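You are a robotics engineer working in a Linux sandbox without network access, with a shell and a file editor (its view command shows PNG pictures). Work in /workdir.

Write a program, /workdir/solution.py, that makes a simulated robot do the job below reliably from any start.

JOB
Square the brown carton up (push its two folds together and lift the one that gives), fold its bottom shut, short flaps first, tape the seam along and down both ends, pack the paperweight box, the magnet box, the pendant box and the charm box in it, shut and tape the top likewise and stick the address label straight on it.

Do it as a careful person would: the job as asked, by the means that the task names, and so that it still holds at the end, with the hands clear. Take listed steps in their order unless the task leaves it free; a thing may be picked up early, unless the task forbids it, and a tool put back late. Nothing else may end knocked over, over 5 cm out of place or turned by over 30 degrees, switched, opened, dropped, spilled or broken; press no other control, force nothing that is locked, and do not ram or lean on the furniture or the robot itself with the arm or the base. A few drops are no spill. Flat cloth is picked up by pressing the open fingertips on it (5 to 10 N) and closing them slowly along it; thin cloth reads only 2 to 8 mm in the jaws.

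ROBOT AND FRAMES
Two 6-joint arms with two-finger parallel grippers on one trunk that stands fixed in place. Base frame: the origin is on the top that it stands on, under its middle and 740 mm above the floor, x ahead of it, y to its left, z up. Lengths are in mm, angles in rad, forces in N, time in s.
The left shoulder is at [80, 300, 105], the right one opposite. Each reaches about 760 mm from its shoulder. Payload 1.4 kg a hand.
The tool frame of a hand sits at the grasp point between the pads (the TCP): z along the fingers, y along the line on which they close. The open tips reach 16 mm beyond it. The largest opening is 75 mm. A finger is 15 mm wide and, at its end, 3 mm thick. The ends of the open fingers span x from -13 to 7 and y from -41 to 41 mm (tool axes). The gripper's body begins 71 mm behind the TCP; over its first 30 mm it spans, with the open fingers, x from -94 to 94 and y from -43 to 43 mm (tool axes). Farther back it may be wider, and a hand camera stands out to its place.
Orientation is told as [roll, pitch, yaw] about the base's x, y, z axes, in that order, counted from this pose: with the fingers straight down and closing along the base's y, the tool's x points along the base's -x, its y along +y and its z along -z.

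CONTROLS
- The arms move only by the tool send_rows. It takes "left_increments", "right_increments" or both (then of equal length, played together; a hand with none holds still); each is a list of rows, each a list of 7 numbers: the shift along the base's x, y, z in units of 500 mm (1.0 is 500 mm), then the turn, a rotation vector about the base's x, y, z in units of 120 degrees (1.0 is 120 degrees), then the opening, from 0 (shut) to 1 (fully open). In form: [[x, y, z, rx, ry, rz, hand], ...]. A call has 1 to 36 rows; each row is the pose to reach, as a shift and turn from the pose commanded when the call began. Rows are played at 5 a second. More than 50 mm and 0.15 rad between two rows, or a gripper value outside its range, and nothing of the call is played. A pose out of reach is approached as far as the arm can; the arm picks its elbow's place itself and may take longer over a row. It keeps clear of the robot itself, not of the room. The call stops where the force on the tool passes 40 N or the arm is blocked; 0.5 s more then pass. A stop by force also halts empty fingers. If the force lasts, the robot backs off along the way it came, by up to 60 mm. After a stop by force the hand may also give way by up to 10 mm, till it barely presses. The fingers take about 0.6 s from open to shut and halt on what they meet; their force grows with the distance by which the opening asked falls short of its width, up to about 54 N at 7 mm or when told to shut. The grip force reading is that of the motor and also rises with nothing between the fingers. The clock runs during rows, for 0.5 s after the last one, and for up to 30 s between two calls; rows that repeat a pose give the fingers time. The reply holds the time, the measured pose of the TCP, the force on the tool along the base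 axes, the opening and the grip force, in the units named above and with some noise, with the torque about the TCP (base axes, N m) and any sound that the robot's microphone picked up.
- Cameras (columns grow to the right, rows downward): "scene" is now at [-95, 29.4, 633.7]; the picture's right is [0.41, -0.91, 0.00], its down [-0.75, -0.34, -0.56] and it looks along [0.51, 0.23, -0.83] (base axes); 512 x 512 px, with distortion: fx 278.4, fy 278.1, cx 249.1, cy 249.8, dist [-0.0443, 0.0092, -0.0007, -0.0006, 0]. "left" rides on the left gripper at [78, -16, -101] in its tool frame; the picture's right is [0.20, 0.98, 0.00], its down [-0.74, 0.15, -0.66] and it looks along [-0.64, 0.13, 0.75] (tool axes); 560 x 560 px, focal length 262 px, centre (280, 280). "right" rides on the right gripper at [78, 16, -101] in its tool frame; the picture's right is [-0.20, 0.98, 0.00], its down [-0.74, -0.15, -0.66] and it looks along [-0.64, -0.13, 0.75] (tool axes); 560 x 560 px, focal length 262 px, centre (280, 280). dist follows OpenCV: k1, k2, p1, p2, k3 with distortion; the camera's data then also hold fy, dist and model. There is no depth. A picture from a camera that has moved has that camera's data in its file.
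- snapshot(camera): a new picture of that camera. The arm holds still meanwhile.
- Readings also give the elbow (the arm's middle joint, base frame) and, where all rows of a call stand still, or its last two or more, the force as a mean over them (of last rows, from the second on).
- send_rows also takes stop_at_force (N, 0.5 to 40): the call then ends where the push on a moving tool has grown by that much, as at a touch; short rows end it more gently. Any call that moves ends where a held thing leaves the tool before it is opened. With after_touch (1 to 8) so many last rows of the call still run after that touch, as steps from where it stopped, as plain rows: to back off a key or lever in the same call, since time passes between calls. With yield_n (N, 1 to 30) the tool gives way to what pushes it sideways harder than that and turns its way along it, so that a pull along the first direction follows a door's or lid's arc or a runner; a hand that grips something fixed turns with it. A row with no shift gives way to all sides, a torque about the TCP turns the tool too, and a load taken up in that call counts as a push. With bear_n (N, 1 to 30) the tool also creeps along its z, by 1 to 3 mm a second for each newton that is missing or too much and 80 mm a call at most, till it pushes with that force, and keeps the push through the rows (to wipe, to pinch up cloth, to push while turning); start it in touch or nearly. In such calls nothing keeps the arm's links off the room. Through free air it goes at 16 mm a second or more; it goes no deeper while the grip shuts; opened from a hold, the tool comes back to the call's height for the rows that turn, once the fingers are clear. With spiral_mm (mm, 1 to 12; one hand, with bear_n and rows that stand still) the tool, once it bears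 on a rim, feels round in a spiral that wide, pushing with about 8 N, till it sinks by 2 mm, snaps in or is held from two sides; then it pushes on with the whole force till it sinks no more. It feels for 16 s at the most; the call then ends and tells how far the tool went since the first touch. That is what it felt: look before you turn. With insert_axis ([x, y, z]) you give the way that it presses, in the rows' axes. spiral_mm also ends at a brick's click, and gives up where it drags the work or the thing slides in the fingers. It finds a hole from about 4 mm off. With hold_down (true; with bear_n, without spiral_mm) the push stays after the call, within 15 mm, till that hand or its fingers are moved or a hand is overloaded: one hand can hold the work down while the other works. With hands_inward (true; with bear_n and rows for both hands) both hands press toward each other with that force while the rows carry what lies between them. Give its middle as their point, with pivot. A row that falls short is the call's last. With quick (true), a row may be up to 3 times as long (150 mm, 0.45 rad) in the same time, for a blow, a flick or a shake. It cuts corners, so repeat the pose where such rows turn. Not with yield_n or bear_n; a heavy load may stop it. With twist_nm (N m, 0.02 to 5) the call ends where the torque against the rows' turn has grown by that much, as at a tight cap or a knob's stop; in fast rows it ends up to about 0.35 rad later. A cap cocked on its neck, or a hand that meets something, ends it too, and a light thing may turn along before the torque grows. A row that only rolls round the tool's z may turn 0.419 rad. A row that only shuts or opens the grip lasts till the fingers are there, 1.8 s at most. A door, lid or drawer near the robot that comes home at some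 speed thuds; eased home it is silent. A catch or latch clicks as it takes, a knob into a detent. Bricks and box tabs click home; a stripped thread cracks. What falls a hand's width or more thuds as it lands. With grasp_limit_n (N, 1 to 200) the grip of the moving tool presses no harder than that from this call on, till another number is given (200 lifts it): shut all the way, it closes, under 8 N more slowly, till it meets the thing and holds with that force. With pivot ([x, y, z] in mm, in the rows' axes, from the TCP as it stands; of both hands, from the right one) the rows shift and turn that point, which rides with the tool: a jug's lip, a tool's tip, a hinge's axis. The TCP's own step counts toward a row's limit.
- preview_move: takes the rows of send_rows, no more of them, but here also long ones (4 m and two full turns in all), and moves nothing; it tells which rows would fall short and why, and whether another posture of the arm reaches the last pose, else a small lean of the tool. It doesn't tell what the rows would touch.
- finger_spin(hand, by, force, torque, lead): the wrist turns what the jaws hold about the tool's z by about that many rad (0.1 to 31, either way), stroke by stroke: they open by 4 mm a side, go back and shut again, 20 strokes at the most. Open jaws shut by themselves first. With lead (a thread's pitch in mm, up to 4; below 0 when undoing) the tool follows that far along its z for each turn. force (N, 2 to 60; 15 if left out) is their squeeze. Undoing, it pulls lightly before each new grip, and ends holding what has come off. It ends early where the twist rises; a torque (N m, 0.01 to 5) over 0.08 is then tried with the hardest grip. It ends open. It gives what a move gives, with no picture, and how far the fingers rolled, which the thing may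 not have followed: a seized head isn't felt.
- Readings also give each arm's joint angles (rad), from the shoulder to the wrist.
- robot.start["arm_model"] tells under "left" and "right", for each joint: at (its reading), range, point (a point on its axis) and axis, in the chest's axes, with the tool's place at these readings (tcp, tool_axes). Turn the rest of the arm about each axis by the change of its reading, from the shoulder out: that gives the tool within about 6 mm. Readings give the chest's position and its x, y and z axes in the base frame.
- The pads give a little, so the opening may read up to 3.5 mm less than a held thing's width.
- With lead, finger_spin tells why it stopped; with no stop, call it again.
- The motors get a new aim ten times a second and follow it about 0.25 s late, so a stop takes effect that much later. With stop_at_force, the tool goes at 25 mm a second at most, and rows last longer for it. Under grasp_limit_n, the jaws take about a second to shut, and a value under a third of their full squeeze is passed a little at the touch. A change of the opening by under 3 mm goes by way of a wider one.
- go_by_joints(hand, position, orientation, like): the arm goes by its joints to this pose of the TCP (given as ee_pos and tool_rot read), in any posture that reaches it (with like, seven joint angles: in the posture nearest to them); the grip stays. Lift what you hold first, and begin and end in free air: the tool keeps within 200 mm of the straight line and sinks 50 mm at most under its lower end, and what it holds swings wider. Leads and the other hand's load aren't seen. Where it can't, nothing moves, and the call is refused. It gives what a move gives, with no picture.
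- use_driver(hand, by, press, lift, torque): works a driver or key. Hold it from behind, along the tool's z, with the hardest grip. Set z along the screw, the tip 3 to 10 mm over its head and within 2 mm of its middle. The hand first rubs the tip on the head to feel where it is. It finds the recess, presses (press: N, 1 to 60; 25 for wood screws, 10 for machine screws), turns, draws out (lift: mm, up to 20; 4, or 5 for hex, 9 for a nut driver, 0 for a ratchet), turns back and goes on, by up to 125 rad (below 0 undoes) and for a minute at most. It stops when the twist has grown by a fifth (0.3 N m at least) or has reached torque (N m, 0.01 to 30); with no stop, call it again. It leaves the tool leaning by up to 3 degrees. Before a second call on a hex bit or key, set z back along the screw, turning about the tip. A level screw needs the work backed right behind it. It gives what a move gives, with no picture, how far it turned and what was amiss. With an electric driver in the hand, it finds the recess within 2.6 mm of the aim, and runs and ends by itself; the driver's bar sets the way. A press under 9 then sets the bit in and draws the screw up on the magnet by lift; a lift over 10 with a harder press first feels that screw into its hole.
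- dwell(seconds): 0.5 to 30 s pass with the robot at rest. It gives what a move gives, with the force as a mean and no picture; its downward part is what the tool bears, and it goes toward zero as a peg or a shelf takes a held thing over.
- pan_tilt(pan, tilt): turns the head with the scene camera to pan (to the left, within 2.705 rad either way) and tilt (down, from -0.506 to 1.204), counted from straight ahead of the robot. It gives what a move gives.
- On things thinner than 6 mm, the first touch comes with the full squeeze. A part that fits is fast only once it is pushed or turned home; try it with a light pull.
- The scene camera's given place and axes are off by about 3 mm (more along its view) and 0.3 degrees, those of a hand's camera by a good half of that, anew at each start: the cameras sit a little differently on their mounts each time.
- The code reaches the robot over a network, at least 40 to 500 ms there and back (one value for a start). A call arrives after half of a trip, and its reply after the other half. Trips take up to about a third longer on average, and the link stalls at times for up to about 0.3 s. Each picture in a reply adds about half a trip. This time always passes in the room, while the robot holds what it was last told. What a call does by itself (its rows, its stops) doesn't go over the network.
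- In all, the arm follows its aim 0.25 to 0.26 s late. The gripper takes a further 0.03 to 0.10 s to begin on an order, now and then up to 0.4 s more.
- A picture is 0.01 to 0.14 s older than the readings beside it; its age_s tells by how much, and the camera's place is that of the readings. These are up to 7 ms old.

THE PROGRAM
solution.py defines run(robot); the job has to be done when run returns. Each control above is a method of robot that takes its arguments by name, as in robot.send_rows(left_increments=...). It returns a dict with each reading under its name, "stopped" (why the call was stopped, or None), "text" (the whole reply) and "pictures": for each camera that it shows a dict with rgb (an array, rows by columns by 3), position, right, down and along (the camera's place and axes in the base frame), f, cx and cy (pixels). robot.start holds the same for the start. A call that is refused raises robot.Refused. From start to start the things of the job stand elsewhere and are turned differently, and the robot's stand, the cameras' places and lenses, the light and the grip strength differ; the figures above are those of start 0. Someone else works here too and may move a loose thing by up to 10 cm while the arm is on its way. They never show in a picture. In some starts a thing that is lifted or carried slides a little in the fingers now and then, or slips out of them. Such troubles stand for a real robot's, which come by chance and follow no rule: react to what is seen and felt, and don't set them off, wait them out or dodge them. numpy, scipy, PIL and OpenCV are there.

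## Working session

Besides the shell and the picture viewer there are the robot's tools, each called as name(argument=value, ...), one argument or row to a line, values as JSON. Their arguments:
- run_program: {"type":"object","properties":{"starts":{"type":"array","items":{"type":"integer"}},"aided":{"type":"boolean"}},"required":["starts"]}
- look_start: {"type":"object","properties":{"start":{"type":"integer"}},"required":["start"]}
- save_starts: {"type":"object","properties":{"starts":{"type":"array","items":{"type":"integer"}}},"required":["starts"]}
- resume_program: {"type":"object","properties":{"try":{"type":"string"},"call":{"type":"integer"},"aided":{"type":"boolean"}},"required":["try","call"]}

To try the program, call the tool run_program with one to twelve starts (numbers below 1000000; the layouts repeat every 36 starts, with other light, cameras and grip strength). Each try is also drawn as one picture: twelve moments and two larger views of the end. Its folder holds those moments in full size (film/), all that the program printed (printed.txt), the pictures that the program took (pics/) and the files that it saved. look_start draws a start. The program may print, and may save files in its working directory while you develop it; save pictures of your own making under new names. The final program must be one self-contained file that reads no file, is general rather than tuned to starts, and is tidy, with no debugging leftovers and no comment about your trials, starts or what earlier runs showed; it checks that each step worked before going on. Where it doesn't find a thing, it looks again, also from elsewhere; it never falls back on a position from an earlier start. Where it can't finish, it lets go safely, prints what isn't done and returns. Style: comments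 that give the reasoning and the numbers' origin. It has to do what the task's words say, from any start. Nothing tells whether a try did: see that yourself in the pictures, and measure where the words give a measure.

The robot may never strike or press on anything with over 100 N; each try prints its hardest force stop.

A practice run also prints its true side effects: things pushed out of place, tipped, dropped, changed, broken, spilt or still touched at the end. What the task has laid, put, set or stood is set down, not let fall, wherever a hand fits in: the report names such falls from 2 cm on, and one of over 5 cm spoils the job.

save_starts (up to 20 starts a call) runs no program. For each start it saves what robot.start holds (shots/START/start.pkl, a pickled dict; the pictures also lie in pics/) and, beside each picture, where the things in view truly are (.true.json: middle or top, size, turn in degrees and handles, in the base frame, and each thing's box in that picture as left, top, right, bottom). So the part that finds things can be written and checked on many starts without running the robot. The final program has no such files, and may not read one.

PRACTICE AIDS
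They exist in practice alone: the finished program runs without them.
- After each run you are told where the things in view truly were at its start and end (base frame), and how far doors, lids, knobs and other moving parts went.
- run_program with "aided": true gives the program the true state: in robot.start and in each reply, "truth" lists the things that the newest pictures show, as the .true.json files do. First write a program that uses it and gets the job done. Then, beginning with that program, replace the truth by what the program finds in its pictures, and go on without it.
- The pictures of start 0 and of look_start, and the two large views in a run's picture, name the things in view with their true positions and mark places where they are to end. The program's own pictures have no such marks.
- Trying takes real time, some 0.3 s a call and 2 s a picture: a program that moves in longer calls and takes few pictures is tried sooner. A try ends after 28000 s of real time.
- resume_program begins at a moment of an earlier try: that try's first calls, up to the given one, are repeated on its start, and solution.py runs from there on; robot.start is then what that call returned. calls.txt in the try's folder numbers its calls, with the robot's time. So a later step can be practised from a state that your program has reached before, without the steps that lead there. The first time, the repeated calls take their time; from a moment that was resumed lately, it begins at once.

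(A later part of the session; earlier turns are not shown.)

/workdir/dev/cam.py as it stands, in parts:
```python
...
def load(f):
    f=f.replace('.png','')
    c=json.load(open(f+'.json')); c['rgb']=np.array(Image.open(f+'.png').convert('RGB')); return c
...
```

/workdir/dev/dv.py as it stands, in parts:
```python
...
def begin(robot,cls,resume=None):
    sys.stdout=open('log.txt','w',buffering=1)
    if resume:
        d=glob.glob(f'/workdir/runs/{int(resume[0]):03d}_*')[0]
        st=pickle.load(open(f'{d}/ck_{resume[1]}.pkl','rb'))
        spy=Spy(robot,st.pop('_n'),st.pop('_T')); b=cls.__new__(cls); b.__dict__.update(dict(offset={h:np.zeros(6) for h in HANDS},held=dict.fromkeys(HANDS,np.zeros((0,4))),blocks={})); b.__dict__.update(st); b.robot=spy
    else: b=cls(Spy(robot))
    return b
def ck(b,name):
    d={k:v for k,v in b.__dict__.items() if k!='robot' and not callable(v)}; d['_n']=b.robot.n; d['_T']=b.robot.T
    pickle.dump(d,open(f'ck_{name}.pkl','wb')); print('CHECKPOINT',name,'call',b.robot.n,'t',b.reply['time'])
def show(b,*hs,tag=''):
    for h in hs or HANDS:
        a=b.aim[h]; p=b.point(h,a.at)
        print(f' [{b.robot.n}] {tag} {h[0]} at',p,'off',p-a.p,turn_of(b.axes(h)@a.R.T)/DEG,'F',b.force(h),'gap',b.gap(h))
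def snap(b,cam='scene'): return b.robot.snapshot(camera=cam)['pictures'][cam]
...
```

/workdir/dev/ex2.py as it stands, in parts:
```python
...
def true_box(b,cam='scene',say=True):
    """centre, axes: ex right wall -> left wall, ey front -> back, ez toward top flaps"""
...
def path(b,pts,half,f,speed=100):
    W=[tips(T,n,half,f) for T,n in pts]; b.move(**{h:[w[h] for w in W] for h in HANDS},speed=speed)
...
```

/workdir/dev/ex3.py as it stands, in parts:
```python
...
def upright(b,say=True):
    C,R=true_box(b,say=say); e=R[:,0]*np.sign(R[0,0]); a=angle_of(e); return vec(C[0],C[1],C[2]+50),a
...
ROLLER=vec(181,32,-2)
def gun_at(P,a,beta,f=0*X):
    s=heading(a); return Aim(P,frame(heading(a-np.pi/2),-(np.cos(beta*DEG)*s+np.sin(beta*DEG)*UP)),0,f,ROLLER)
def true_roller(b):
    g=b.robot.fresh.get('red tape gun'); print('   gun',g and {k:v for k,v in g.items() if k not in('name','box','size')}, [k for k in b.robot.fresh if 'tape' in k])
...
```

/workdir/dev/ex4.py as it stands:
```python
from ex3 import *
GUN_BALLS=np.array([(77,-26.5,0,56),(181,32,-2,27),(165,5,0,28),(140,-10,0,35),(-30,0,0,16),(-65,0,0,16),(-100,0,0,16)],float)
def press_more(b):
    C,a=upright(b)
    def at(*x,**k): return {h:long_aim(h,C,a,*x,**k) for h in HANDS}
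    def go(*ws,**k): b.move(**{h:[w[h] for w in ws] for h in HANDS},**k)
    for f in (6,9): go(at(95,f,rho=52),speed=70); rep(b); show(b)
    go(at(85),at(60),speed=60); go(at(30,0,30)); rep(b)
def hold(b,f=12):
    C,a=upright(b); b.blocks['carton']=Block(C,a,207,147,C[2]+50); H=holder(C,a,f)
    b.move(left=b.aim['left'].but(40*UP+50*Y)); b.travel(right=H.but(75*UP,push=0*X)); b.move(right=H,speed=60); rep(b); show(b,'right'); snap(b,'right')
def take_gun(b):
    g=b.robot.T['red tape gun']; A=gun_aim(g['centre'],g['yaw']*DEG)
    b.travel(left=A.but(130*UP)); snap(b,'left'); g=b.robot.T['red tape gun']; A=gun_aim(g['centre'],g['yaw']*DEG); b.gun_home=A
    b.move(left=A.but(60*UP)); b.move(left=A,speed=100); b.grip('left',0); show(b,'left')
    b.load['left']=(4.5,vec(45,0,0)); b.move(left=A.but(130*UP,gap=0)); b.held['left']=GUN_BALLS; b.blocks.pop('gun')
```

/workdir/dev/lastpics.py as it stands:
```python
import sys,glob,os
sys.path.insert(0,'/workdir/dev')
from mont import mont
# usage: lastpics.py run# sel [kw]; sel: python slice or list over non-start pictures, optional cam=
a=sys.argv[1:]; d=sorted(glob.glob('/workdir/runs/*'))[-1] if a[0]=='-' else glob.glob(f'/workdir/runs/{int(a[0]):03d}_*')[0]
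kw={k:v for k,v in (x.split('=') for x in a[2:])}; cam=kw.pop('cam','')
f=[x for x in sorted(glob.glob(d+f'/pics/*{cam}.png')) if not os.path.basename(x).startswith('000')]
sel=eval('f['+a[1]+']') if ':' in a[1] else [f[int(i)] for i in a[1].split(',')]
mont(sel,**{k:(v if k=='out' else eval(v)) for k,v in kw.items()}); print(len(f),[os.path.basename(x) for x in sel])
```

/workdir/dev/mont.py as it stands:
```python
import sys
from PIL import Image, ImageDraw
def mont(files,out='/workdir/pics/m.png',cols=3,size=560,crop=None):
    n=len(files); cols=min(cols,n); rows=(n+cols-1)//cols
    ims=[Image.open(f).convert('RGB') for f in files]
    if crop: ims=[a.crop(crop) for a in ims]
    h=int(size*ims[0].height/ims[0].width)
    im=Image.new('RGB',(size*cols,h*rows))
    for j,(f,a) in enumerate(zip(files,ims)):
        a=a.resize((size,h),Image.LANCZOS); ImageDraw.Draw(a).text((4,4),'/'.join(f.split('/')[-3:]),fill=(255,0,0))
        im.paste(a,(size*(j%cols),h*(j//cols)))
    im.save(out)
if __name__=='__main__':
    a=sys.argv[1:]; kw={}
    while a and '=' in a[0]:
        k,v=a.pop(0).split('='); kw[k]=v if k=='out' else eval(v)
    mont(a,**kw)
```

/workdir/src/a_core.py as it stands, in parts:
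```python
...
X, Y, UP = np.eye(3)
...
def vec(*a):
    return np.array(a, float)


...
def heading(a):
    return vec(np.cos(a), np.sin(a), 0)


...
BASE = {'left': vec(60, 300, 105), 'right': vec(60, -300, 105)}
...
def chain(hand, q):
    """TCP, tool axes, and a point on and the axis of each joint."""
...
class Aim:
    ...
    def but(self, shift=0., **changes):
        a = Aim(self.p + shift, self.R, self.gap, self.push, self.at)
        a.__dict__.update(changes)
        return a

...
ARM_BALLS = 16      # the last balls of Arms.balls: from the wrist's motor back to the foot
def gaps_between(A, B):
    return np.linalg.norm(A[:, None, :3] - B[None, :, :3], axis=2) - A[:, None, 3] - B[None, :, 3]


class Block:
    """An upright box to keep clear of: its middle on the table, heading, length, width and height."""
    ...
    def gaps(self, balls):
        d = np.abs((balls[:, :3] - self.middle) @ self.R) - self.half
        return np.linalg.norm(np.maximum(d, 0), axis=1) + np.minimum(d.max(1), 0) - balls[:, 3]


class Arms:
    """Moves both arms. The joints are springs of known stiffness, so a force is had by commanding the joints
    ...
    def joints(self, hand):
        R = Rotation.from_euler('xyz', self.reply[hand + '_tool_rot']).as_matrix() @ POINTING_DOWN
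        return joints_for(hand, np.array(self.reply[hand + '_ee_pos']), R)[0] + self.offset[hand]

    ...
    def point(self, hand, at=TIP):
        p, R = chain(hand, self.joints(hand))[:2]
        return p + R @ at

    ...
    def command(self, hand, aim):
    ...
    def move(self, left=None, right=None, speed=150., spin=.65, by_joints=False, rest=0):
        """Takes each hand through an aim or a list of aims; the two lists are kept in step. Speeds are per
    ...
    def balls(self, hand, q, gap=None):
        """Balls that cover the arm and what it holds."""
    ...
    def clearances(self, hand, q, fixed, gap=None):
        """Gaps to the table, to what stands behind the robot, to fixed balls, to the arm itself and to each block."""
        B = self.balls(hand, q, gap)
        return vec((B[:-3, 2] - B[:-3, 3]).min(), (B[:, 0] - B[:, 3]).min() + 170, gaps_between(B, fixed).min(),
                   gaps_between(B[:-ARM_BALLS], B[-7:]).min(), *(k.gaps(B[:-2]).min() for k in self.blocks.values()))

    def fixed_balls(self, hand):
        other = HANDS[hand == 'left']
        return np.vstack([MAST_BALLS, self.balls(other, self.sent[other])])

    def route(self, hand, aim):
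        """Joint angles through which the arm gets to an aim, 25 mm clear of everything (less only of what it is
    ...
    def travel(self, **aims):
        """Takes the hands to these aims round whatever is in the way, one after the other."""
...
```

resume_program(
  try="045_start13",
  call=132,
  aided=true,
)

```text
start 13: the program ran to its end; ended at 220 s after 26 calls; force stops 0; side effects: order carton back bottom is still touched; order carton front bottom is still touched; order gun is still touched; picture: runs/046_start13/film.png
truly, at the start (base frame, mm): brown carton middle [247.0, -187.0, 2.0], turned 98.0 degrees; paperweight box middle [182.0, -502.0, 28.0], turned -129.0 degrees; brown carton inside top [292.0, -181.0, 74.0], turned 98.0 degrees; magnet box middle [115.0, -576.0, 28.0], turned -137.0 degrees; pendant box middle [257.0, -568.0, 28.0], turned -134.0 degrees; charm box middle [190.0, -643.0, 28.0], turned -126.0 degrees; address label middle [277.0, 312.0, 75.0], turned 121.0 degrees; brown carton left bottom flap middle [333.0, -205.0, 8.0], turned to 0.0 degrees (shut 90.0, open 0.0); label feeder middle [254.0, 299.0, 38.0], turned 121.0 degrees; brown carton front bottom flap middle [333.0, -175.0, 2.0], turned to 0.0 degrees (shut 90.0, open 0.0); brown carton left wall middle [252.0, -217.0, 8.0], turned to 2.0 degrees (shut 90.0, open 0.0); brown carton left top flap middle [170.0, -229.0, 8.0], turned to 0.0 degrees (shut 90.0, open 0.0); brown carton front top flap middle [162.0, -199.0, 2.0], turned to 0.0 degrees (shut 90.0, open 0.0); red tape gun middle [208.0, 115.0, 29.0], turned -175.0 degrees; brown carton back bottom flap middle [313.0, -37.0, 11.0], turned to 0.0 degrees (shut 90.0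, open 0.0); brown carton back wall middle [228.0, -49.0, 11.0], turned to 178.0 degrees (shut 90.0, open 0.0)
truly, at the end (base frame, mm): brown carton middle [228.0, -59.0, 121.0], turned -174.0 degrees; paperweight box middle [182.0, -502.0, 28.0], turned -129.0 degrees; brown carton inside top [236.0, -130.0, 166.0], turned -174.0 degrees; magnet box middle [115.0, -576.0, 28.0], turned -137.0 degrees; pendant box middle [257.0, -568.0, 28.0], turned -134.0 degrees; charm box middle [190.0, -643.0, 28.0], turned -126.0 degrees; address label middle [277.0, 312.0, 75.0], turned 121.0 degrees; brown carton left bottom flap middle [301.0, -123.0, 168.0], turned to 90.0 degrees (shut 90.0, open 0.0); red tape gun middle [230.0, -41.0, 339.0], turned 18.0 degrees; brown carton front bottom flap middle [232.0, -95.0, 172.0], turned to 90.3 degrees (shut 90.0, open 0.0); brown carton back bottom flap middle [240.0, -167.0, 173.0], turned to 87.7 degrees (shut 90.0, open 0.0); brown carton back wall middle [244.0, -202.0, 121.0], turned to 90.2 degrees (shut 90.0, open 0.0); brown carton right bottom flap middle [170.0, -138.0, 168.0], turned to 90.0 degrees (shut 90.0, open 0.0); brown carton right wall middle [134.0, -142.0, 121.0], turned to 89.8 degrees (shut 90.0, open 0.0); brown carton front top flap middle [228.0, -58.0, 35.0], turned to -1.9 degrees (shut 90.0, open 0.0); brown carton right top flap middle [134.0, -142.0, 39.0], turned to 0.1 degrees (shut 90.0, open 0.0)
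truly, parts that move: brown carton left bottom flap turns from 90 (shut) to 0 (open) degrees: 0 at the start, 0 to 90 on the way, 90 at the end; brown carton front bottom flap turns from 90 (shut) to 0 (open) degrees: 0 at the start, -0.5 to 90.3 on the way, 90.3 at the end; brown carton left wall turns from 90 (shut) to 0 (open) degrees: 2 at the start, 2 to 89.1 on the way, 88.8 at the end; brown carton left top flap turns from 90 (shut) to 0 (open) degrees: 0 at the start, 0 to 1 on the way, 0.9 at the end; brown carton front top flap turns from 90 (shut) to 0 (open) degrees: 0 at the start, -1.9 to 1.1 on the way, -1.9 at the end; brown carton back bottom flap turns from 90 (shut) to 0 (open) degrees: 0 at the start, -1.4 to 90.3 on the way, 87.7 at the end; brown carton back wall turns from 90 (shut) to 0 (open) degrees: 178 at the start, 90.2 to 178 on the way, 90.2 at the end; brown carton right bottom flap turns from 90 (shut) to 0 (open) degrees: 87.3 at the start, 87.3 to 90 on the way, 90 at the end
```

```bash
cd /workdir; dev/log 220; python3 dev/lastpics.py - -3: size=520 cols=3
```

```text
/workdir/runs/046_start13 22:37
   BOX [305. -88. 121.] ex [100.  -1.   0.] ez [   0.    0. -100.] th 89 bb=78 fb=78 lb=89 rb=89
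   BOX [305. -86. 121.] ex [100.  -1.  -0.] ez [  -0.    0. -100.] th 89 bb=89 fb=86 lb=90 rb=90
    tips in box [ -5. -18. -51.] [  3.  23. -49.] F [-2.  -0.3  6. ] [-0.1 -0.1  3.9]
 [135]  l at [300.2 -68.8 172.2] off [-5.1 -0.4  2.4] [-0.4  0.9 -0.3] F [-2.  -0.3  6. ] gap 0.0
 [135]  r at [ 308.  -109.2  170. ] off [ 3.3 -1.9  0.2] [-0.4 -1.  -0.3] F [-0.1 -0.1  3.9] gap 0.1
   BOX [305. -86. 121.] ex [100.  -1.  -0.] ez [  -0.    0. -100.] th 89 bb=90 fb=90 lb=90 rb=90
    tips in box [ -5. -18. -46.] [  3.  24. -45.] F [ 0.6 -2.2  8.4] [2.2 0.4 9.8]
 [137]  l at [300.2 -68.8 167.2] off [-5.  -0.4 -2.7] [ 0.4  1.  -0.4] F [ 0.6 -2.2  8.4] gap 0.0
 [137]  r at [ 307.8 -110.7  166.7] off [ 3.  -3.4 -3.1] [-0.8 -0.2 -0.7] F [2.2 0.4 9.8] gap 0.1
   BOX [305. -86. 122.] ex [100.  -1.  -0.] ez [  -0.    0. -100.] th 89 bb=49 fb=48 lb=88 rb=88
    tips in box [   1.  -72. -104.] [  -0.   76. -107.] F [-0.2  0.7 -1.5] [-1.7  3.1 -2.4]
   BOX [305. -86. 122.] ex [100.  -1.  -0.] ez [  -0.    0. -100.] th 89 bb=49 fb=48 lb=88 rb=88
   BOX [306. -88. 121.] ex [100.  -1.   0.] ez [   0.   -0. -100.] th 89 bb=90 fb=90 lb=90 rb=90
    tips in box [   1. -124. -141.] [ 64.   2. -47.] F [ 0.4 -1.2 -1.4] [-1.2 -0.8  9.6]
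 [145]  r at [369.4 -90.  168. ] off [-6.1 -2.6 -5.6] [-1.3  1.9  0.5] F [-1.2 -0.8  9.6] gap 59.5
 [151]  l at [269.4 510.2  14.5] off [ 1.1 -0.2  2.5] [-0.2 -0.4  0. ] F [-0.3 -0.6  2. ] gap 21.8
   BOX [306. -88. 121.] ex [100.  -1.   0.] ez [   0.   -0. -100.] th 89 bb=90 fb=90 lb=90 rb=90
   BOX [ 236. -130.  121.] ex [99. 11.  0.] ez [   0.    0. -100.] th 90 bb=88 fb=90 lb=90 rb=90
   gun {'centre': [230.0, -41.0, 339.0], 'yaw': 18.0, 'tilt': 101, 'foot_top_z': [176.0, 501.0], 'handles': [[185.0, -50.0, 422.0]]} ['red tape gun']
 [156]  l at [333.3 -19.6 224.8] off [167.7  65.8 108.5] [ -9.7 -18.8  30.8] F [24.6 10.   3.4] gap 27.2
 [156]  r at [ 300.4 -123.4  167.8] off [-75.1 -35.9  -5.9] [-9.8 15.2  8.7] F [-17.1  -6.9   7.5] gap 60.7
CHECKPOINT gun call 158 t 218.6
13 ['195_scene.png', '196_left.png', '197_right.png']
```

View /workdir/pics/m.png

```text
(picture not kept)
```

```bash
cd /workdir; tail -22 runs/046_start13/calls.txt | cut -c1-150; cat > /tmp/t1.py <<'E'
import sys; sys.path.insert(0,'/workdir/dev')
from ex4 import *
st=pickle.load(open(glob.glob('/workdir/runs/046_*/ck_gun.pkl')[0],'rb'))
b=Arms.__new__(Arms); b.__dict__.update(st)
goal=b.aim['left']; A=b.gun_home.but(130*UP,gap=0); b.aim['left']=A; b.sent['left']=b.command('left',A)
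way=[b.sent['left']]+b.route('left',goal)+[b.command('left',goal)]
print(np.array(way)/DEG)
fixed=b.fixed_balls('left')
for q0,q1 in zip(way,way[1:]):
    for t in np.linspace(0,1,9):
        q=q0+t*(q1-q0); p,R=chain('left',q)[:2]; print(p,p+R@ROLLER,b.clearances('left',q,fixed))
print(b.joints('left')/DEG)
E
python3 /tmp/t1.py
```

```text
137 179.2 s snapshot
138 181.4 s send_rows
139 182.6 s send_rows
140 182.7 s snapshot
141 183.1 s snapshot
142 184.5 s send_rows
143 187.1 s send_rows
144 189.8 s send_rows
145 190.0 s snapshot
146 190.3 s snapshot
147 193.6 s send_rows
148 193.8 s snapshot
149 195.2 s send_rows
150 196.8 s send_rows
151 198.5 s send_rows
152 200.4 s send_rows
153 200.6 s snapshot
154 211.3 s send_rows
155 218.6 s send_rows
156 218.8 s snapshot
157 219.1 s snapshot
158 219.4 s snapshot
[[ 40.   10.4  84.   83.9  -1.4  38.1]
 [-69.4 -54.9  90.8 -17.4 -13.5 -59.7]
 [-80.4 -28.9 131.3 -21.4  10.4  10.4]]
[261.2 509.8 165.5] [ 79.2 535.4 167.1] [107.8 184.  208.6  95.9  66.3 727.4 315.8]
[337.5 468.3 204.6] [163.3 502.  156.5] [119.1 184.  208.6 125.   57.1 718.9 308.2]
[396.4 399.4 263.3] [252.5 442.3 157.1] [130.1 166.5 208.6 151.5  59.9 713.1 304.1]
[421.1 311.9 339.7] [331.  349.6 183.9] [156.9 121.7 208.6 191.2  75.1 710.7 250. ]
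[400.2 224.7 428.9] [371.9 229.2 247.3] [166.7  82.3 148.1 225.6  78.7 664.2 185.1]
[333.5 162.4 522.4] [349.4 107.1 347.8] [160.1  56.   97.1 234.2  81.1 607.2 147.6]
[235.6 148.8 609.3] [256.1  26.  474. ] [151.6  48.4 106.5 240.3  81.5 601.1 228.3]
[133.8 196.8 677.4] [114.8  29.7 603.2] [141.4  62.5 106.6 243.7  79.8 695.6 325. ]
[ 61.2 302.3 715.2] [-23.7 139.5 706.6] [129.8  98.1  70.6 244.3  75.6 731.8 329.9]
[ 61.2 302.3 715.2] [-23.7 139.5 706.6] [129.8  98.1  70.6 244.3  75.6 731.8 329.9]
[ 81.4 228.9 692.2] [ 13.2  63.9 648.5] [134.6 108.4  40.  244.2  75.7 730.4 328.1]
[ 97.  160.6 659.3] [ 45.8   2.4 580.9] [139.2 118.5  41.6 244.2  75.9 671.  326.2]
[108.1  98.7 617.9] [ 74.4 -44.7 507.9] [143.5 128.4  53.2 244.2  76.  580.9 286.6]
[114.6  44.3 569.5] [ 99.5 -78.1 433.2] [147.6 137.8  85.1 244.1  76.2 499.8 208.1]
[117.   -1.7 515.6] [121.5 -99.3 359.9] [151.5 146.6  69.9 244.1  76.5 430.4 132.9]
[115.5 -38.8 457.8] [ 140.8 -110.3  290.4] [155.1 154.6  69.3 241.9  76.8 375.4  64.8]
[110.5 -66.8 397.7] [ 157.4 -113.4  226.1] [158.4 161.1  48.  232.7  77.2 336.6  17.5]
[102.7 -85.6 336.5] [ 171.3 -110.9  167.9] [140.9 166.   65.4 221.8  77.6 314.    3.3]
[-72.2 -30.2 130.  -23.7 -10.3  28.4]
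```

View /workdir/runs/046_start13/film.png

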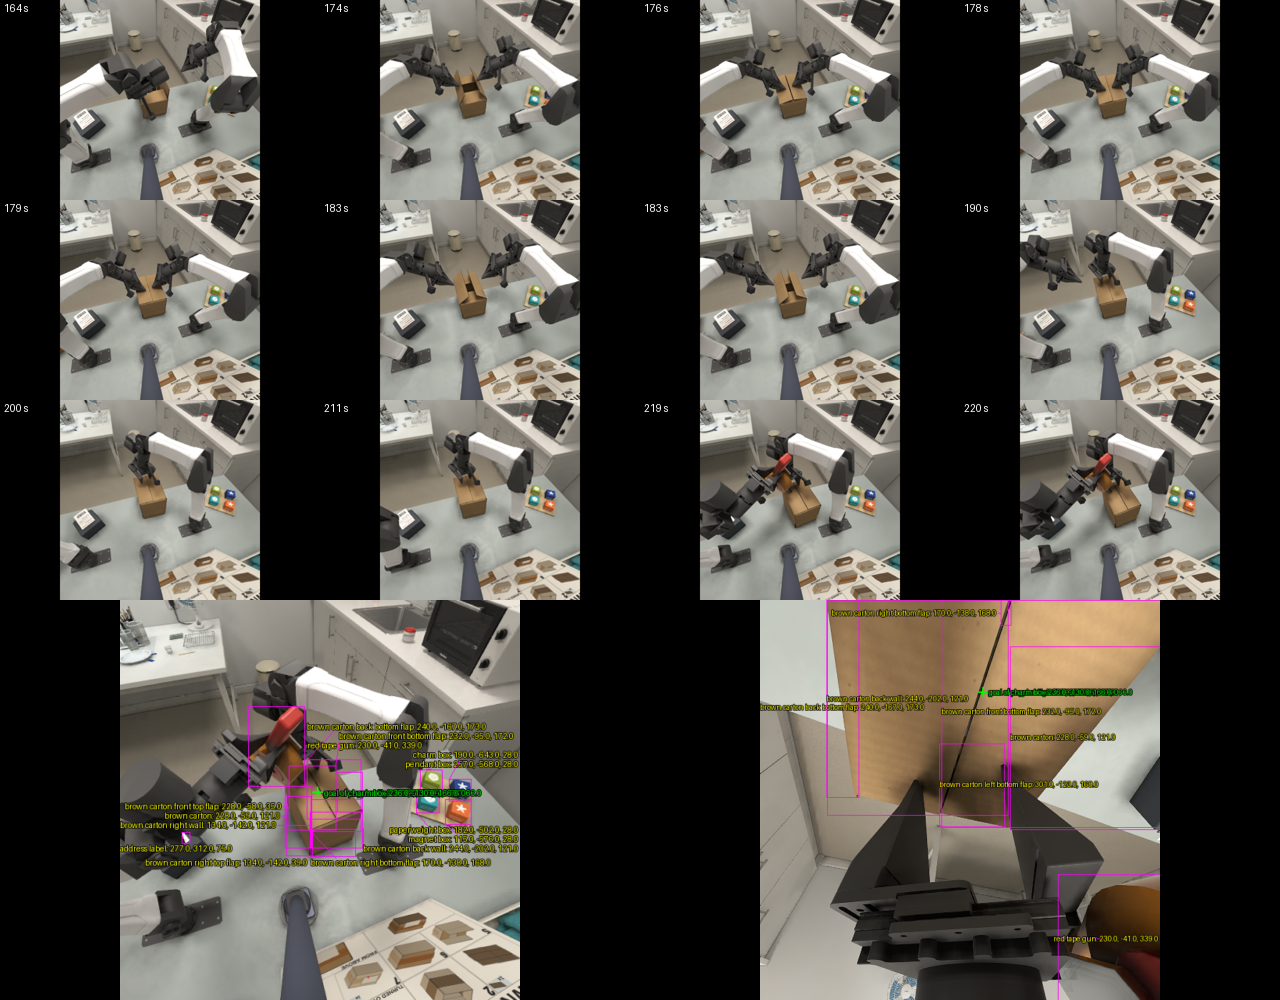

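```bash
cd /workdir; python3 - <<'E'
s=open('src/a_core.py').read()
s=s.replace('''        """Gaps to the table, to what stands behind the robot, to fixed balls, to the arm itself and to each block."""
        B = self.balls(hand, q, gap)
        return vec((B[:-3, 2] - B[:-3, 3]).min(), (B[:, 0] - B[:, 3]).min() + 170, gaps_between(B, fixed).min(),
                   gaps_between(B[:-ARM_BALLS], B[-7:]).min(), *(k.gaps(B[:-2]).min() for k in self.blocks.values()))''','''        """Gaps to the table, to what stands behind the robot, to fixed balls, to the arm itself, to the space over
        the arm's foot (where a pose no longer fixes the posture) and to each block."""
        B = self.balls(hand, q, gap)
        out = (chain(hand, q)[2][4] - BASE[hand]) @ heading(q[0])
        return vec((B[:-3, 2] - B[:-3, 3]).min(), (B[:, 0] - B[:, 3]).min() + 170, gaps_between(B, fixed).min(),
                   gaps_between(B[:-ARM_BALLS], B[-7:]).min(), out - 130,
                   *(k.gaps(B[:-2]).min() for k in self.blocks.values()))''')
open('src/a_core.py','w').write(s)
E
cat > solution.py <<'E'
import sys; sys.path.insert(0,'/workdir/dev')
from ex4 import *
@guard
def run(robot):
    b=begin(robot,Arms,(46,'gun')); b.reply=robot.start; b.robot.n=152
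    A=b.gun_home.but(130*UP,gap=0); b.aim['left']=A; b.sent['left']=b.command('left',A)
    C,a=upright(b); e=heading(a); b.blocks['carton']=Block(C,a,207,147,C[2])
    b.travel(left=gun_at(C-160*e+40*UP,a,95)); b.move(left=gun_at(C-135*e-55*UP,a,100)); true_box(b); true_roller(b); show(b); snap(b,'left'); snap(b,'right'); ck(b,'gun')
    b.move(left=gun_at(C-116*e-55*UP,a,100,2*e),speed=50); show(b)
    b.move(left=gun_at(C-116*e-55*UP,a,100,5*e),speed=50); show(b); true_box(b); true_roller(b)
    b.move(left=gun_at(C-116*e-12*UP,a,100,5*e),speed=40); show(b); true_box(b); true_roller(b); snap(b,'right'); ck(b,'edge')
E
python3 dev/mock.py "upright=(306,-88,121,0),rep=(300,-100,122,0)"
```

```text
MOCK ok : 18.0, 'tilt': 101, 'foot_top_z': [176.0, 501.0], 'handles': [[185.0, -50.0, 422.0]]} ['red tape gun']
CHECKPOINT edge call 160 t 229.99999999999997
```

resume_program(
  try="046_start13",
  call=152,
  aided=true,
)

```text
start 13: the program ran to its end; ended at 215 s after 12 calls; force stops 0; side effects: order carton back bottom is still touched; order carton front bottom is still touched; order gun is still touched; picture: runs/047_start13/film.png
truly, at the start (base frame, mm): brown carton middle [247.0, -187.0, 2.0], turned 98.0 degrees; paperweight box middle [182.0, -502.0, 28.0], turned -129.0 degrees; brown carton inside top [292.0, -181.0, 74.0], turned 98.0 degrees; magnet box middle [115.0, -576.0, 28.0], turned -137.0 degrees; pendant box middle [257.0, -568.0, 28.0], turned -134.0 degrees; charm box middle [190.0, -643.0, 28.0], turned -126.0 degrees; address label middle [277.0, 312.0, 75.0], turned 121.0 degrees; brown carton left bottom flap middle [333.0, -205.0, 8.0], turned to 0.0 degrees (shut 90.0, open 0.0); label feeder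 middle [254.0, 299.0, 38.0], turned 121.0 degrees; brown carton front bottom flap middle [333.0, -175.0, 2.0], turned to 0.0 degrees (shut 90.0, open 0.0); brown carton left wall middle [252.0, -217.0, 8.0], turned to 2.0 degrees (shut 90.0, open 0.0); brown carton left top flap middle [170.0, -229.0, 8.0], turned to 0.0 degrees (shut 90.0, open 0.0); brown carton front top flap middle [162.0, -199.0, 2.0], turned to 0.0 degrees (shut 90.0, open 0.0); red tape gun middle [208.0, 115.0, 29.0], turned -175.0 degrees; brown carton back bottom flap middle [313.0, -37.0, 11.0], turned to 0.0 degrees (shut 90.0, open 0.0); brown carton back wall middle [228.0, -49.0, 11.0], turned to 178.0 degrees (shut 90.0, open 0.0)
truly, at the end (base frame, mm): brown carton middle [308.0, -16.0, 121.0], turned 179.0 degrees; paperweight box middle [182.0, -502.0, 28.0], turned -129.0 degrees; brown carton inside top [307.0, -87.0, 166.0], turned 179.0 degrees; magnet box middle [115.0, -576.0, 28.0], turned -137.0 degrees; pendant box middle [257.0, -568.0, 28.0], turned -134.0 degrees; charm box middle [190.0, -643.0, 28.0], turned -126.0 degrees; brown carton left bottom flap middle [372.0, -88.0, 168.0], turned to 90.0 degrees (shut 90.0, open 0.0); red tape gun middle [125.0, -88.0, 310.0], turned 4.0 degrees; brown carton front bottom flap middle [307.0, -51.0, 172.0], turned to 90.3 degrees (shut 90.0, open 0.0); brown carton back bottom flap middle [304.0, -124.0, 172.0], turned to 89.8 degrees (shut 90.0, open 0.0); brown carton back wall middle [303.0, -159.0, 121.0], turned to 91.2 degrees (shut 90.0, open 0.0); brown carton right bottom flap middle [239.0, -87.0, 168.0], turned to 90.0 degrees (shut 90.0, open 0.0); brown carton left top flap middle [407.0, -89.0, 39.0],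 turned to 0.9 degrees (shut 90.0, open 0.0); brown carton right wall middle [204.0, -86.0, 121.0], turned to 88.8 degrees (shut 90.0, open 0.0); brown carton front top flap middle [308.0, -16.0, 35.0], turned to 1.1 degrees (shut 90.0, open 0.0); brown carton right top flap middle [204.0, -86.0, 39.0], turned to 0.1 degrees (shut 90.0, open 0.0)
truly, parts that move: brown carton left bottom flap turns from 90 (shut) to 0 (open) degrees: 0 at the start, 0 to 90 on the way, 90 at the end; brown carton front bottom flap turns from 90 (shut) to 0 (open) degrees: 0 at the start, 0 to 90.3 on the way, 90.3 at the end; brown carton left wall turns from 90 (shut) to 0 (open) degrees: 2 at the start, 2 to 2 on the way, 2 at the end; brown carton left top flap turns from 90 (shut) to 0 (open) degrees: 0 at the start, 0 to 1 on the way, 0.9 at the end; brown carton front top flap turns from 90 (shut) to 0 (open) degrees: 0 at the start, -0.4 to 1.1 on the way, 1.1 at the end; brown carton back bottom flap turns from 90 (shut) to 0 (open) degrees: 0 at the start, 0 to 90.3 on the way, 89.8 at the end; brown carton back wall turns from 90 (shut) to 0 (open) degrees: 178 at the start, 91 to 178 on the way, 91.2 at the end; brown carton right bottom flap turns from 90 (shut) to 0 (open) degrees: 89 at the start, 87.6 to 90 on the way, 90 at the end
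```

```bash
cd /workdir; dev/log 220; python3 dev/lastpics.py - -4: size=520 cols=2
```

```text
/workdir/runs/047_start13 22:55
   BOX [305. -87. 121.] ex [100.  -1.  -0.] ez [  -0.   -0. -100.] th 89 bb=90 fb=90 lb=90 rb=90
   BOX [305. -87. 121.] ex [100.  -1.  -0.] ez [  -0.   -0. -100.] th 89 bb=90 fb=90 lb=90 rb=90
   gun {'centre': [82.0, -91.0, 259.0], 'yaw': 10.0, 'tilt': 88, 'foot_top_z': [95.0, 423.0], 'handles': [[80.0, -94.0, 354.0]]} ['red tape gun']
 [156]  l at [169.9 -87.3 118.4] off [-0.6 -1.8  2.1] [ 0. -0.  0.] F [-0.6 -2.4 -1.8] gap 21.8
 [156]  r at [369.7 -90.5 168.2] off [-5.8 -3.1 -5.4] [-1.2  1.9  0.5] F [-0.1  0.5 11. ] gap 59.5
CHECKPOINT gun call 158 t 207.9
 [159]  l at [201.3 -85.8 123.8] off [11.8  0.1  7.5] [-0.8 -2.1  1.3] F [-2.2  0.7 -5.4] gap 21.8
 [159]  r at [369.7 -90.5 168.2] off [-5.8 -3.1 -5.4] [-1.2  1.9  0.5] F [ 0.1  0.1 11. ] gap 59.5
 [160]  l at [202.9 -84.9 124.1] off [13.4  1.   7.7] [-0.8 -2.2  1.7] F [-1.2 -0.7 -2.8] gap 21.8
 [160]  r at [369.8 -90.5 168.2] off [-5.7 -3.1 -5.4] [-1.2  1.9  0.5] F [ 0.2  0.3 11.3] gap 59.5
   BOX [306. -88. 122.] ex [100.  -1.   0.] ez [   0.   -0. -100.] th 89 bb=90 fb=90 lb=90 rb=90
   gun {'centre': [108.0, -89.0, 262.0], 'yaw': 6.0, 'tilt': 89, 'foot_top_z': [98.0, 426.0], 'handles': [[103.0, -91.0, 357.0]]} ['red tape gun']
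  >> 162 heard: rip
 [162]  l at [225.4 -83.6 175.5] off [35.9  2.3 16.2] [-2.1 -5.5  4.8] F [-0.9  2.1 -6.1] gap 21.8
 [162]  r at [369.8 -90.5 168.2] off [-5.7 -3.1 -5.4] [-1.2  1.9  0.5] F [0.6 0.  9.9] gap 59.5
   BOX [305. -87. 121.] ex [100.  -1.   0.] ez [   0.   -0. -100.] th 89 bb=90 fb=90 lb=90 rb=90
   gun {'centre': [125.0, -88.0, 310.0], 'yaw': 4.0, 'tilt': 90, 'foot_top_z': [145.0, 475.0], 'handles': [[114.0, -89.0, 404.0]]} ['red tape gun']
CHECKPOINT edge call 164 t 213.9
7 ['199_right.png', '202_scene.png', '204_scene.png', '205_right.png']
```

View /workdir/pics/m.png

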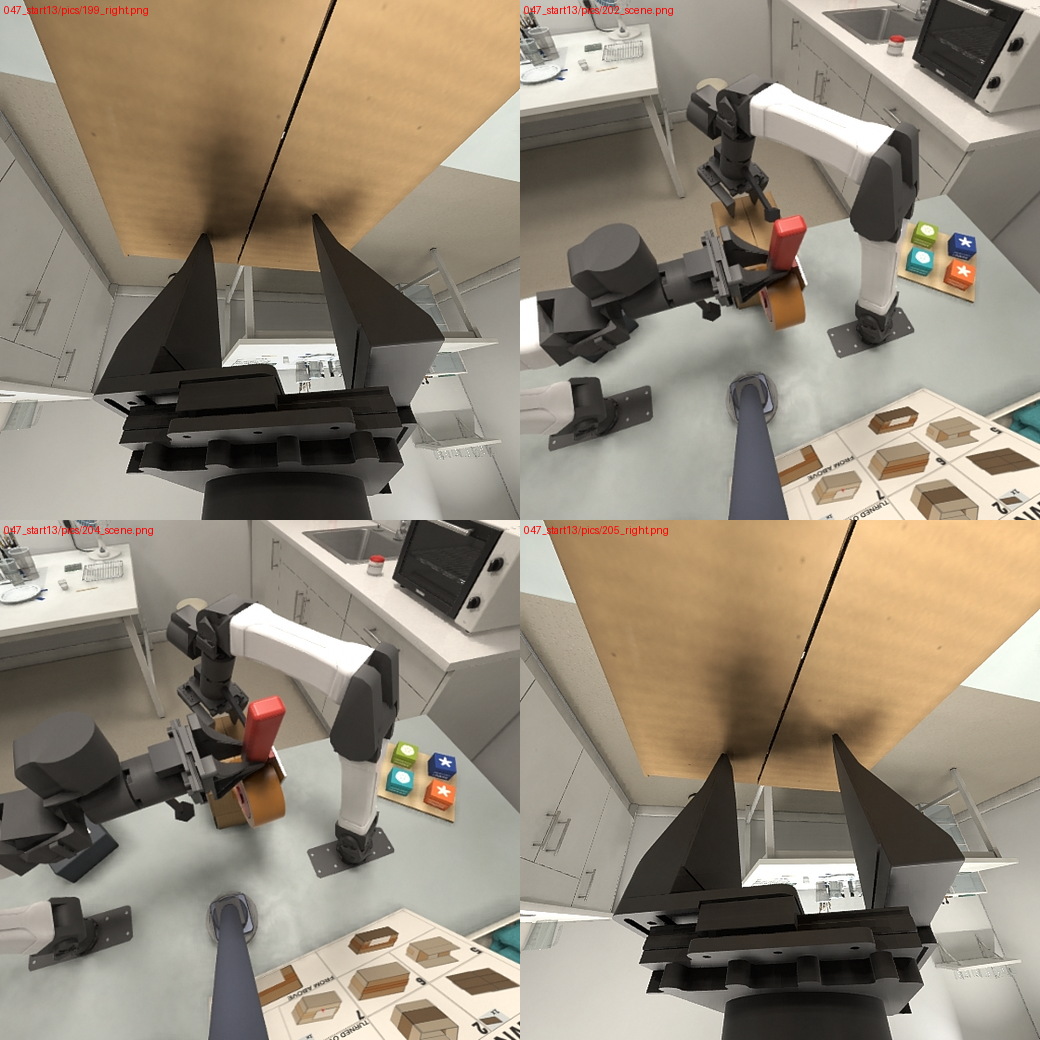

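```bash
cd /workdir
ls runs/047_start13/pics/ | tail -20; cat dev/cam.py; cat > /tmp/t1.py <<'E'
import sys; sys.path.insert(0,'/workdir/dev')
from ex4 import *
import json
from PIL import Image
f=sorted(glob.glob('/workdir/runs/047_start13/pics/*left.png'))[-1]; print(f); print(open(f.replace('.png','.json')).read()[:900])
st=pickle.load(open(glob.glob('/workdir/runs/047_*/ck_gun.pkl')[0],'rb'))
b=Arms.__new__(Arms); b.__dict__.update(st); b.reply=st['reply']
print(b.joints('left')/DEG, b.reply['left_joint angles'], b.point('left',0*X), b.reply['left_ee_pos']); print(st['_T']['red tape gun'])
E
python3 /tmp/t1.py; python3 dev/lastpics.py - -1: cam=left size=560 cols=1
```

```text
194_scene.json
194_scene.png
197_scene.json
197_scene.png
198_left.json
198_left.png
199_right.json
199_right.png
202_scene.json
202_scene.png
204_scene.json
204_scene.png
205_right.json
205_right.png
import json,numpy as np,cv2
from PIL import Image
def load(f):
    f=f.replace('.png','')
    c=json.load(open(f+'.json')); c['rgb']=np.array(Image.open(f+'.png').convert('RGB')); return c
def project(c,P):
    d=np.asarray(P,float)-np.array(c['position']); z=d@np.array(c['along'])
    x=d@np.array(c['right'])/z; y=d@np.array(c['down'])/z
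    if 'dist' in c:
        k1,k2,p1,p2,k3=c['dist']; r=x*x+y*y; g=1+k1*r+k2*r*r+k3*r**3
        x,y=x*g+2*p1*x*y+p2*(r+2*x*x),y*g+p1*(r+2*y*y)+2*p2*x*y
    u=np.stack([c['cx']+c['f']*x,c['cy']+c.get('fy',c['f'])*y],-1)
    u[z<=0]=-1e4
    return u
def rect(c,o,ex,ey,xr,yr,s=3,grid=10):
    xs=np.arange(xr[0],xr[1],1/s); ys=np.arange(yr[1],yr[0],-1/s)
    X,Y=np.meshgrid(xs,ys); P=np.array(o)+X[...,None]*np.array(ex)+Y[...,None]*np.array(ey)
    u=project(c,P).astype(np.float32)
    im=cv2.remap(c['rgb'],u[...,0],u[...,1],cv2.INTER_CUBIC)
    if grid:
        ov=im.copy()
        for x in np.arange(np.ceil(xr[0]/grid)*grid,xr[1],grid):
            i=int((x-xr[0])*s); cv2.line(ov,(i,0),(i,im.shape[0]),(0,0,255) if x%(5*grid)==0 else (0,200,200),1)
            if x%(5*grid)==0: cv2.putText(im,str(int(x)),(i+2,12),0,.45,(255,0,0),1); cv2.putText(ov,str(int(x)),(i+2,12),0,.45,(255,0,0),1)
        for y in np.arange(np.ceil(yr[0]/grid)*grid,yr[1],grid):
            i=int((yr[1]-y)*s); cv2.line(ov,(0,i),(im.shape[1],i),(0,0,255) if y%(5*grid)==0 else (0,200,200),1)
            if y%(5*grid)==0: cv2.putText(im,str(int(y)),(2,i-2),0,.45,(255,0,0),1); cv2.putText(ov,str(int(y)),(2,i-2),0,.45,(255,0,0),1)
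        im=cv2.addWeighted(im,.7,ov,.3,0)
    return im
/workdir/runs/047_start13/pics/198_left.png
{"position": [110.6, 18.8, 209.1], "right": [1.0, -0.0061, -0.0069], "down": [0.0093, 0.6354, 0.7721], "along": [-0.0004, -0.7721, 0.6354], "f": 262.1, "cx": 280.0, "cy": 280.0, "age_s": 0.024}
[-79.4 -27.1 132.1 -15.   11.4  10. ] [1.377, -0.487, 0.0, 2.306, -0.218, 1.368, -0.204] [106.9 -88.4 291.1] [110.4, -83.5, 286.1]
{'name': 'red tape gun', 'centre': [82.0, -91.0, 259.0], 'size': [307.0, 125.0, 58.0], 'yaw': 10.0, 'tilt': 88, 'foot_top_z': [95.0, 423.0], 'handles': [[80.0, -94.0, 354.0]]}
1 ['198_left.png']
```

View /workdir/pics/m.png

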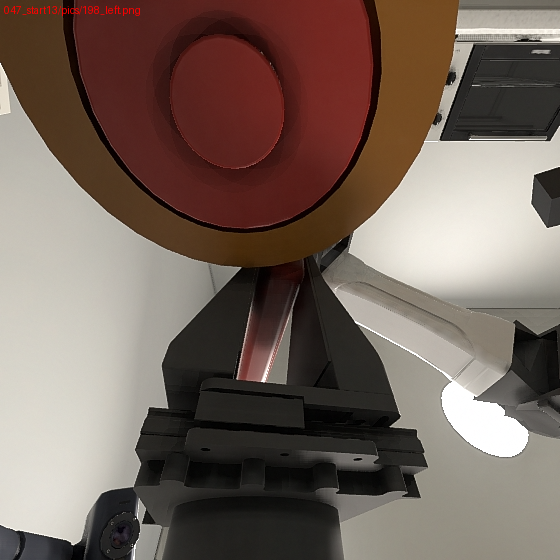

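```bash
cd /workdir; cat dev/calrun.py dev/calfit.py dev/calfit2.py; ls -d runs/039* runs/040* runs/041*
```

```text
from cloud import *
CAM={'left':vec(78,-16,-101),'right':vec(78,16,-101)}; LOOK={'left':vec(-.64,.13,.75),'right':vec(-.64,-.13,.75)}
def ok(h,q,zmin=105):
    p,R,_,_=chain(h,q); B=world(h,Aim(p,R,40,at=0*X))[0]
    return (B[:-3,2]-B[:-3,3]).min()>zmin and others(h,B)>45 and (B[:,1]*(1 if h=='left' else -1)).min()>-330
def poses(h,target,q0,n,seed):
    r=np.random.default_rng(seed); out=[]; last=q0
    for it in range(400000):
        q=r.uniform(LOW+.12,HIGH-.12); q[0]=angle_of(target-BASE[h])+r.uniform(-.8,.9); q[1]=r.uniform(-.4,1.1); q[2]=r.uniform(.5,2.3)
        p,R,_,_=chain(h,q); c=p+R@CAM[h]; d=target-c
        if not 170<norm(d)<(430 if abs(target[1]-BASE[h][1])<600 else 560) or unit(d)@R@unit(LOOK[h]+vec(.25,0,.2))<.9 or p[2]>330: continue
        if not ok(h,q): continue
        out.append(q)
        if len(out)>=n: break
    seq=[]
    while out:
        out.sort(key=lambda q:np.abs(q-last).max())
        for i,q in enumerate(out):
            if all(ok(h,last+t*(q-last),90) for t in(.2,.4,.6,.8)): break
        else: break
        last=out.pop(i); seq.append(last)
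    return seq
def collect(b,n=30):
    D=[]; T=b.robot.T; b.blocks['all']=Block((300,0),0,320,1600,80)
    target=np.mean([t['centre'] for k,t in T.items() if k.endswith(' box')],0); print('target',target)
    b.travel(left=PARK['left'],right=Aim([150,-620,400],down(-1.3,1.3)) if target[1]<-400 else PARK['right'])
    for h in HANDS:
        S=poses(h,target,b.sent[h],n,1)
        for q in S:
            if b.clearances(h,q,b.fixed_balls(h))[2]<30: continue
            p,R,_,_=chain(h,q); t=time.process_time()
            try: b.travel(**{h:Aim(p,R,75,at=0*X)})
            except Trouble as e: print(e); continue
            t=time.process_time()-t; b.move(**{h:b.aim[h]}); rep=dict(b.reply); pic=snap(b,h); print(h,round(t,2),end=' ')
            D.append(dict(h=h,reply={k:v for k,v in rep.items() if k not in('pictures','truth')},cam={k:v for k,v in pic.items() if k!='rgb'},truth=T,n=b.robot.n))
        b.travel(**{h:PARK[h]}); print(h,len(S))
    pickle.dump(D,open('cal.pkl','wb'))
PARK={'left':Aim([230,470,200],down(.8,.6)),'right':Aim([230,-470,200],down(-.8,.6))}
from dv import *
from cam import project
from PIL import Image
HUE={'paperweight box':(165,200),'magnet box':(5,26),'pendant box':(58,95),'charm box':(212,245)}
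def emblems(rgb):
    hsv=cv2.cvtColor(cv2.GaussianBlur(rgb,(0,0),.7).astype(np.float32)/255,cv2.COLOR_RGB2HSV); out={}
    for k,(a,b) in HUE.items():
        m=(hsv[...,0]>a)&(hsv[...,0]<b)&(hsv[...,1]>(.55 if k[0]=='m' else .35))&(hsv[...,2]>.15)
        holes,n=ndimage.label(ndimage.binary_fill_holes(m)&~m); c=[]
        for i in range(1,n+1):
            w=holes==i
            if w.sum()>40 and np.median(hsv[w][:,1])<.35 and np.median(hsv[w][:,2])>.55: c.append(np.argwhere(w)[:,::-1]+.0)
        if c: out[k]=max(c,key=len)
    return out
def data(run):
    fn=f'/workdir/runs/{run}/cal2.pkl'
    if os.path.exists(fn): return pickle.load(open(fn,'rb'))
    D=pickle.load(open(f'/workdir/runs/{run}/cal.pkl','rb')); out=[]; F=[f for f in sorted(glob.glob(f'/workdir/runs/{run}/pics/*.png')) if '/000' not in f and 'scene' not in f]
    for d,f in zip(D,F):
        h=d['h']; r=d['reply']; R=Rotation.from_euler('xyz',r[h+'_tool_rot']).as_matrix()@POINTING_DOWN; p=np.array(r[h+'_ee_pos']); q=joints_for(h,p,R)[0]
        c=d['cam']; M=R.T@np.column_stack([c['right'],c['down'],c['along']]); o=R.T@(np.array(c['position'])-p); obs=[]
        for k,px in emblems(np.array(Image.open(f).convert('RGB'))).items():
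            if k not in d['truth']: continue
            ray=np.c_[(px+.5-280)/c['f'],np.ones(len(px))]; W=ray@(R@M).T; w=1/np.abs(W[:,2])**3; pl=(W/np.abs(W[:,2:])*w[:,None]).sum(0)@(R@M)
            P=vec(*d['truth'][k]['centre'][:2],48); u=pl[:2]/pl[2]*c['f']+280
            if norm(project(c,P[None])[0]-u)<60: obs.append((P,u,k))
        out.append(dict(h=h,q=q,p=p,R=R,M=M,o=o,c=c,obs=obs,r=r,n=d['n'],f=f))
    pickle.dump(out,open(fn,'wb')); return out
def resid(d,p,R):
    if not d['obs']: return np.zeros(0)
    A=R@d['M']; c=dict(position=p+R@d['o'],right=A[:,0],down=A[:,1],along=A[:,2],f=d['c']['f'],cx=280,cy=280)
    return (project(c,np.array([o[0] for o in d['obs']]))-[o[1] for o in d['obs']]).ravel()
RUNS=sys.argv[1:] or ('039_start0','039_start2','039_start8')
if __name__=='__main__':
  for run in RUNS:
    D=data(run)
    for h in HANDS:
        E=[d for d in D if d['h']==h]
        for name,n in(('off',6),('off+mount',12)):
            def f(x):
                x=np.r_[x,np.zeros(12-len(x))]; e=[]
                for d in E:
                    p,R=chain(h,d['q']+x[:6]*DEG)[:2]; e.append(resid(d,p+R@x[6:9],R@turn(x[9:12]*DEG)))
                return np.concatenate(e+[x[:6]*.1,x[6:9]*.2,x[9:]*.5])
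            r=optimize.least_squares(f,np.zeros(n),loss='soft_l1'); e=f(r.x)[:-12]; e0=f(np.zeros(6))[:-12]
            print(run,h,name,'raw rms',e0.std().round(1),r.x.round(1).tolist(),'rms',e.std().round(2),'90%',np.percentile(abs(e),90).round(2),len(e))
from calfit import *
def grav(h,q):
    p,R,P,A=chain(h,q); M=[(p+R@vec(-30,0,-95),8.,6),(P[4],4.,5),((P[3]+P[4])/2,4.,4),((P[2]+P[3])/2,10.,3),((P[1]+P[2])/2,14.,2)]; t=np.zeros(6)
    for c,w,n in M: t[:n]+=np.cross(A[:n],c-P[:n])@(-w*UP)
    return t/1000
G=[(h,[d for d in data(run) if d['h']==h]) for run in RUNS for h in HANDS]
for h,E in G:
    last=None
    for d in E: d['t']=grav(h,d['q']); d['dir']=np.sign(d['q']-last) if last is not None else np.zeros(6); last=d['q']
print(np.round(np.percentile([d['t'] for h,E in G for d in E],[0,50,100],axis=0),2).tolist())
def lin(h,E):
    """linearised about the offset+mount fit"""
    def f(x,d):
        p,R=chain(h,d['q']+x[:6]*DEG)[:2]; return resid(d,p+R@x[6:9],R@turn(x[9:12]*DEG))
    x0=optimize.least_squares(lambda x:np.concatenate([f(x,d) for d in E]+[x*.2]),np.zeros(12)).x
    for d in E:
        e=f(x0,d); d['J']=np.array([(f(x0+1e-3*v,d)-e)/1e-3 for v in np.eye(12)]).T; d['e']=e-d['J']@x0
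        d['K']=np.zeros((len(e),8)); p,R=chain(h,d['q']+x0[:6]*DEG)[:2]
        for i,o in enumerate(d['obs']):
            for j in range(2):
                d2=dict(d,obs=[(o[0]+np.eye(3)[j],o[1])]); d['K'][2*i:2*i+2,2*list(HUE).index(o[2])+j]=f(x0,d2)-e[2*i:2*i+2]
for h,E in G: lin(h,E)
def fit(extra,per=False,say=True):
    rows=[];y=[]; m=len(extra(G[0][1][0])[0]) if extra else 0; n=20+(m if per else 0); N=n*len(G)+(0 if per else m)
    for g,(h,E) in enumerate(G):
        for d in E:
            A=np.zeros((len(d['e']),N)); A[:,g*n:g*n+12]=d['J']; A[:,g*n+12:g*n+20]=d['K']
            if m: A[:,slice(g*n+20,g*n+n) if per else slice(N-m,N)]=d['J'][:,:6]@extra(d)
            rows.append(A); y.append(-d['e'])
    A=np.vstack(rows); y=np.concatenate(y); pr=np.full(N,.3); 
    for g in range(len(G)): pr[g*n:g*n+20]=[.5]*6+[.45]*3+[4]*3+[1.5]*8
    x=np.linalg.lstsq(np.vstack([A,np.diag(pr)]),np.r_[y,np.zeros(N)],rcond=None)[0]; e=A@x-y
    print('rms',e.std().round(2),'shared',x[n*len(G):].round(2).tolist())
    if say:
        for g in range(len(G)): print('    ',x[g*n:g*n+6].round(1).tolist(),x[g*n+6:g*n+9].round(1).tolist(),x[g*n+20:g*n+n].round(2).tolist())
fit(None)
print('compliance'); fit(lambda d:np.diag(d['t']))
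print('backlash'); fit(lambda d:np.diag(np.tanh(d['t']/.1)),say=False)
print('dir'); fit(lambda d:np.diag(d['dir']),say=False)
print('all'); fit(lambda d:np.c_[np.diag(d['t']),np.diag(np.tanh(d['t']/.1)),np.diag(d['dir'])],say=False)
print('scale per'); fit(lambda d:np.diag(d['q']-[0,0,1.8,1.1,0,0]),True)
print('compl per'); fit(lambda d:np.diag(d['t']),True)
print('backlash per'); fit(lambda d:np.diag(np.tanh(d['t']/.1)),True)
print('dir per'); fit(lambda d:np.diag(d['dir']),True)
runs/039_start0
runs/039_start2
runs/039_start8
runs/040_start13
runs/041_start13
```

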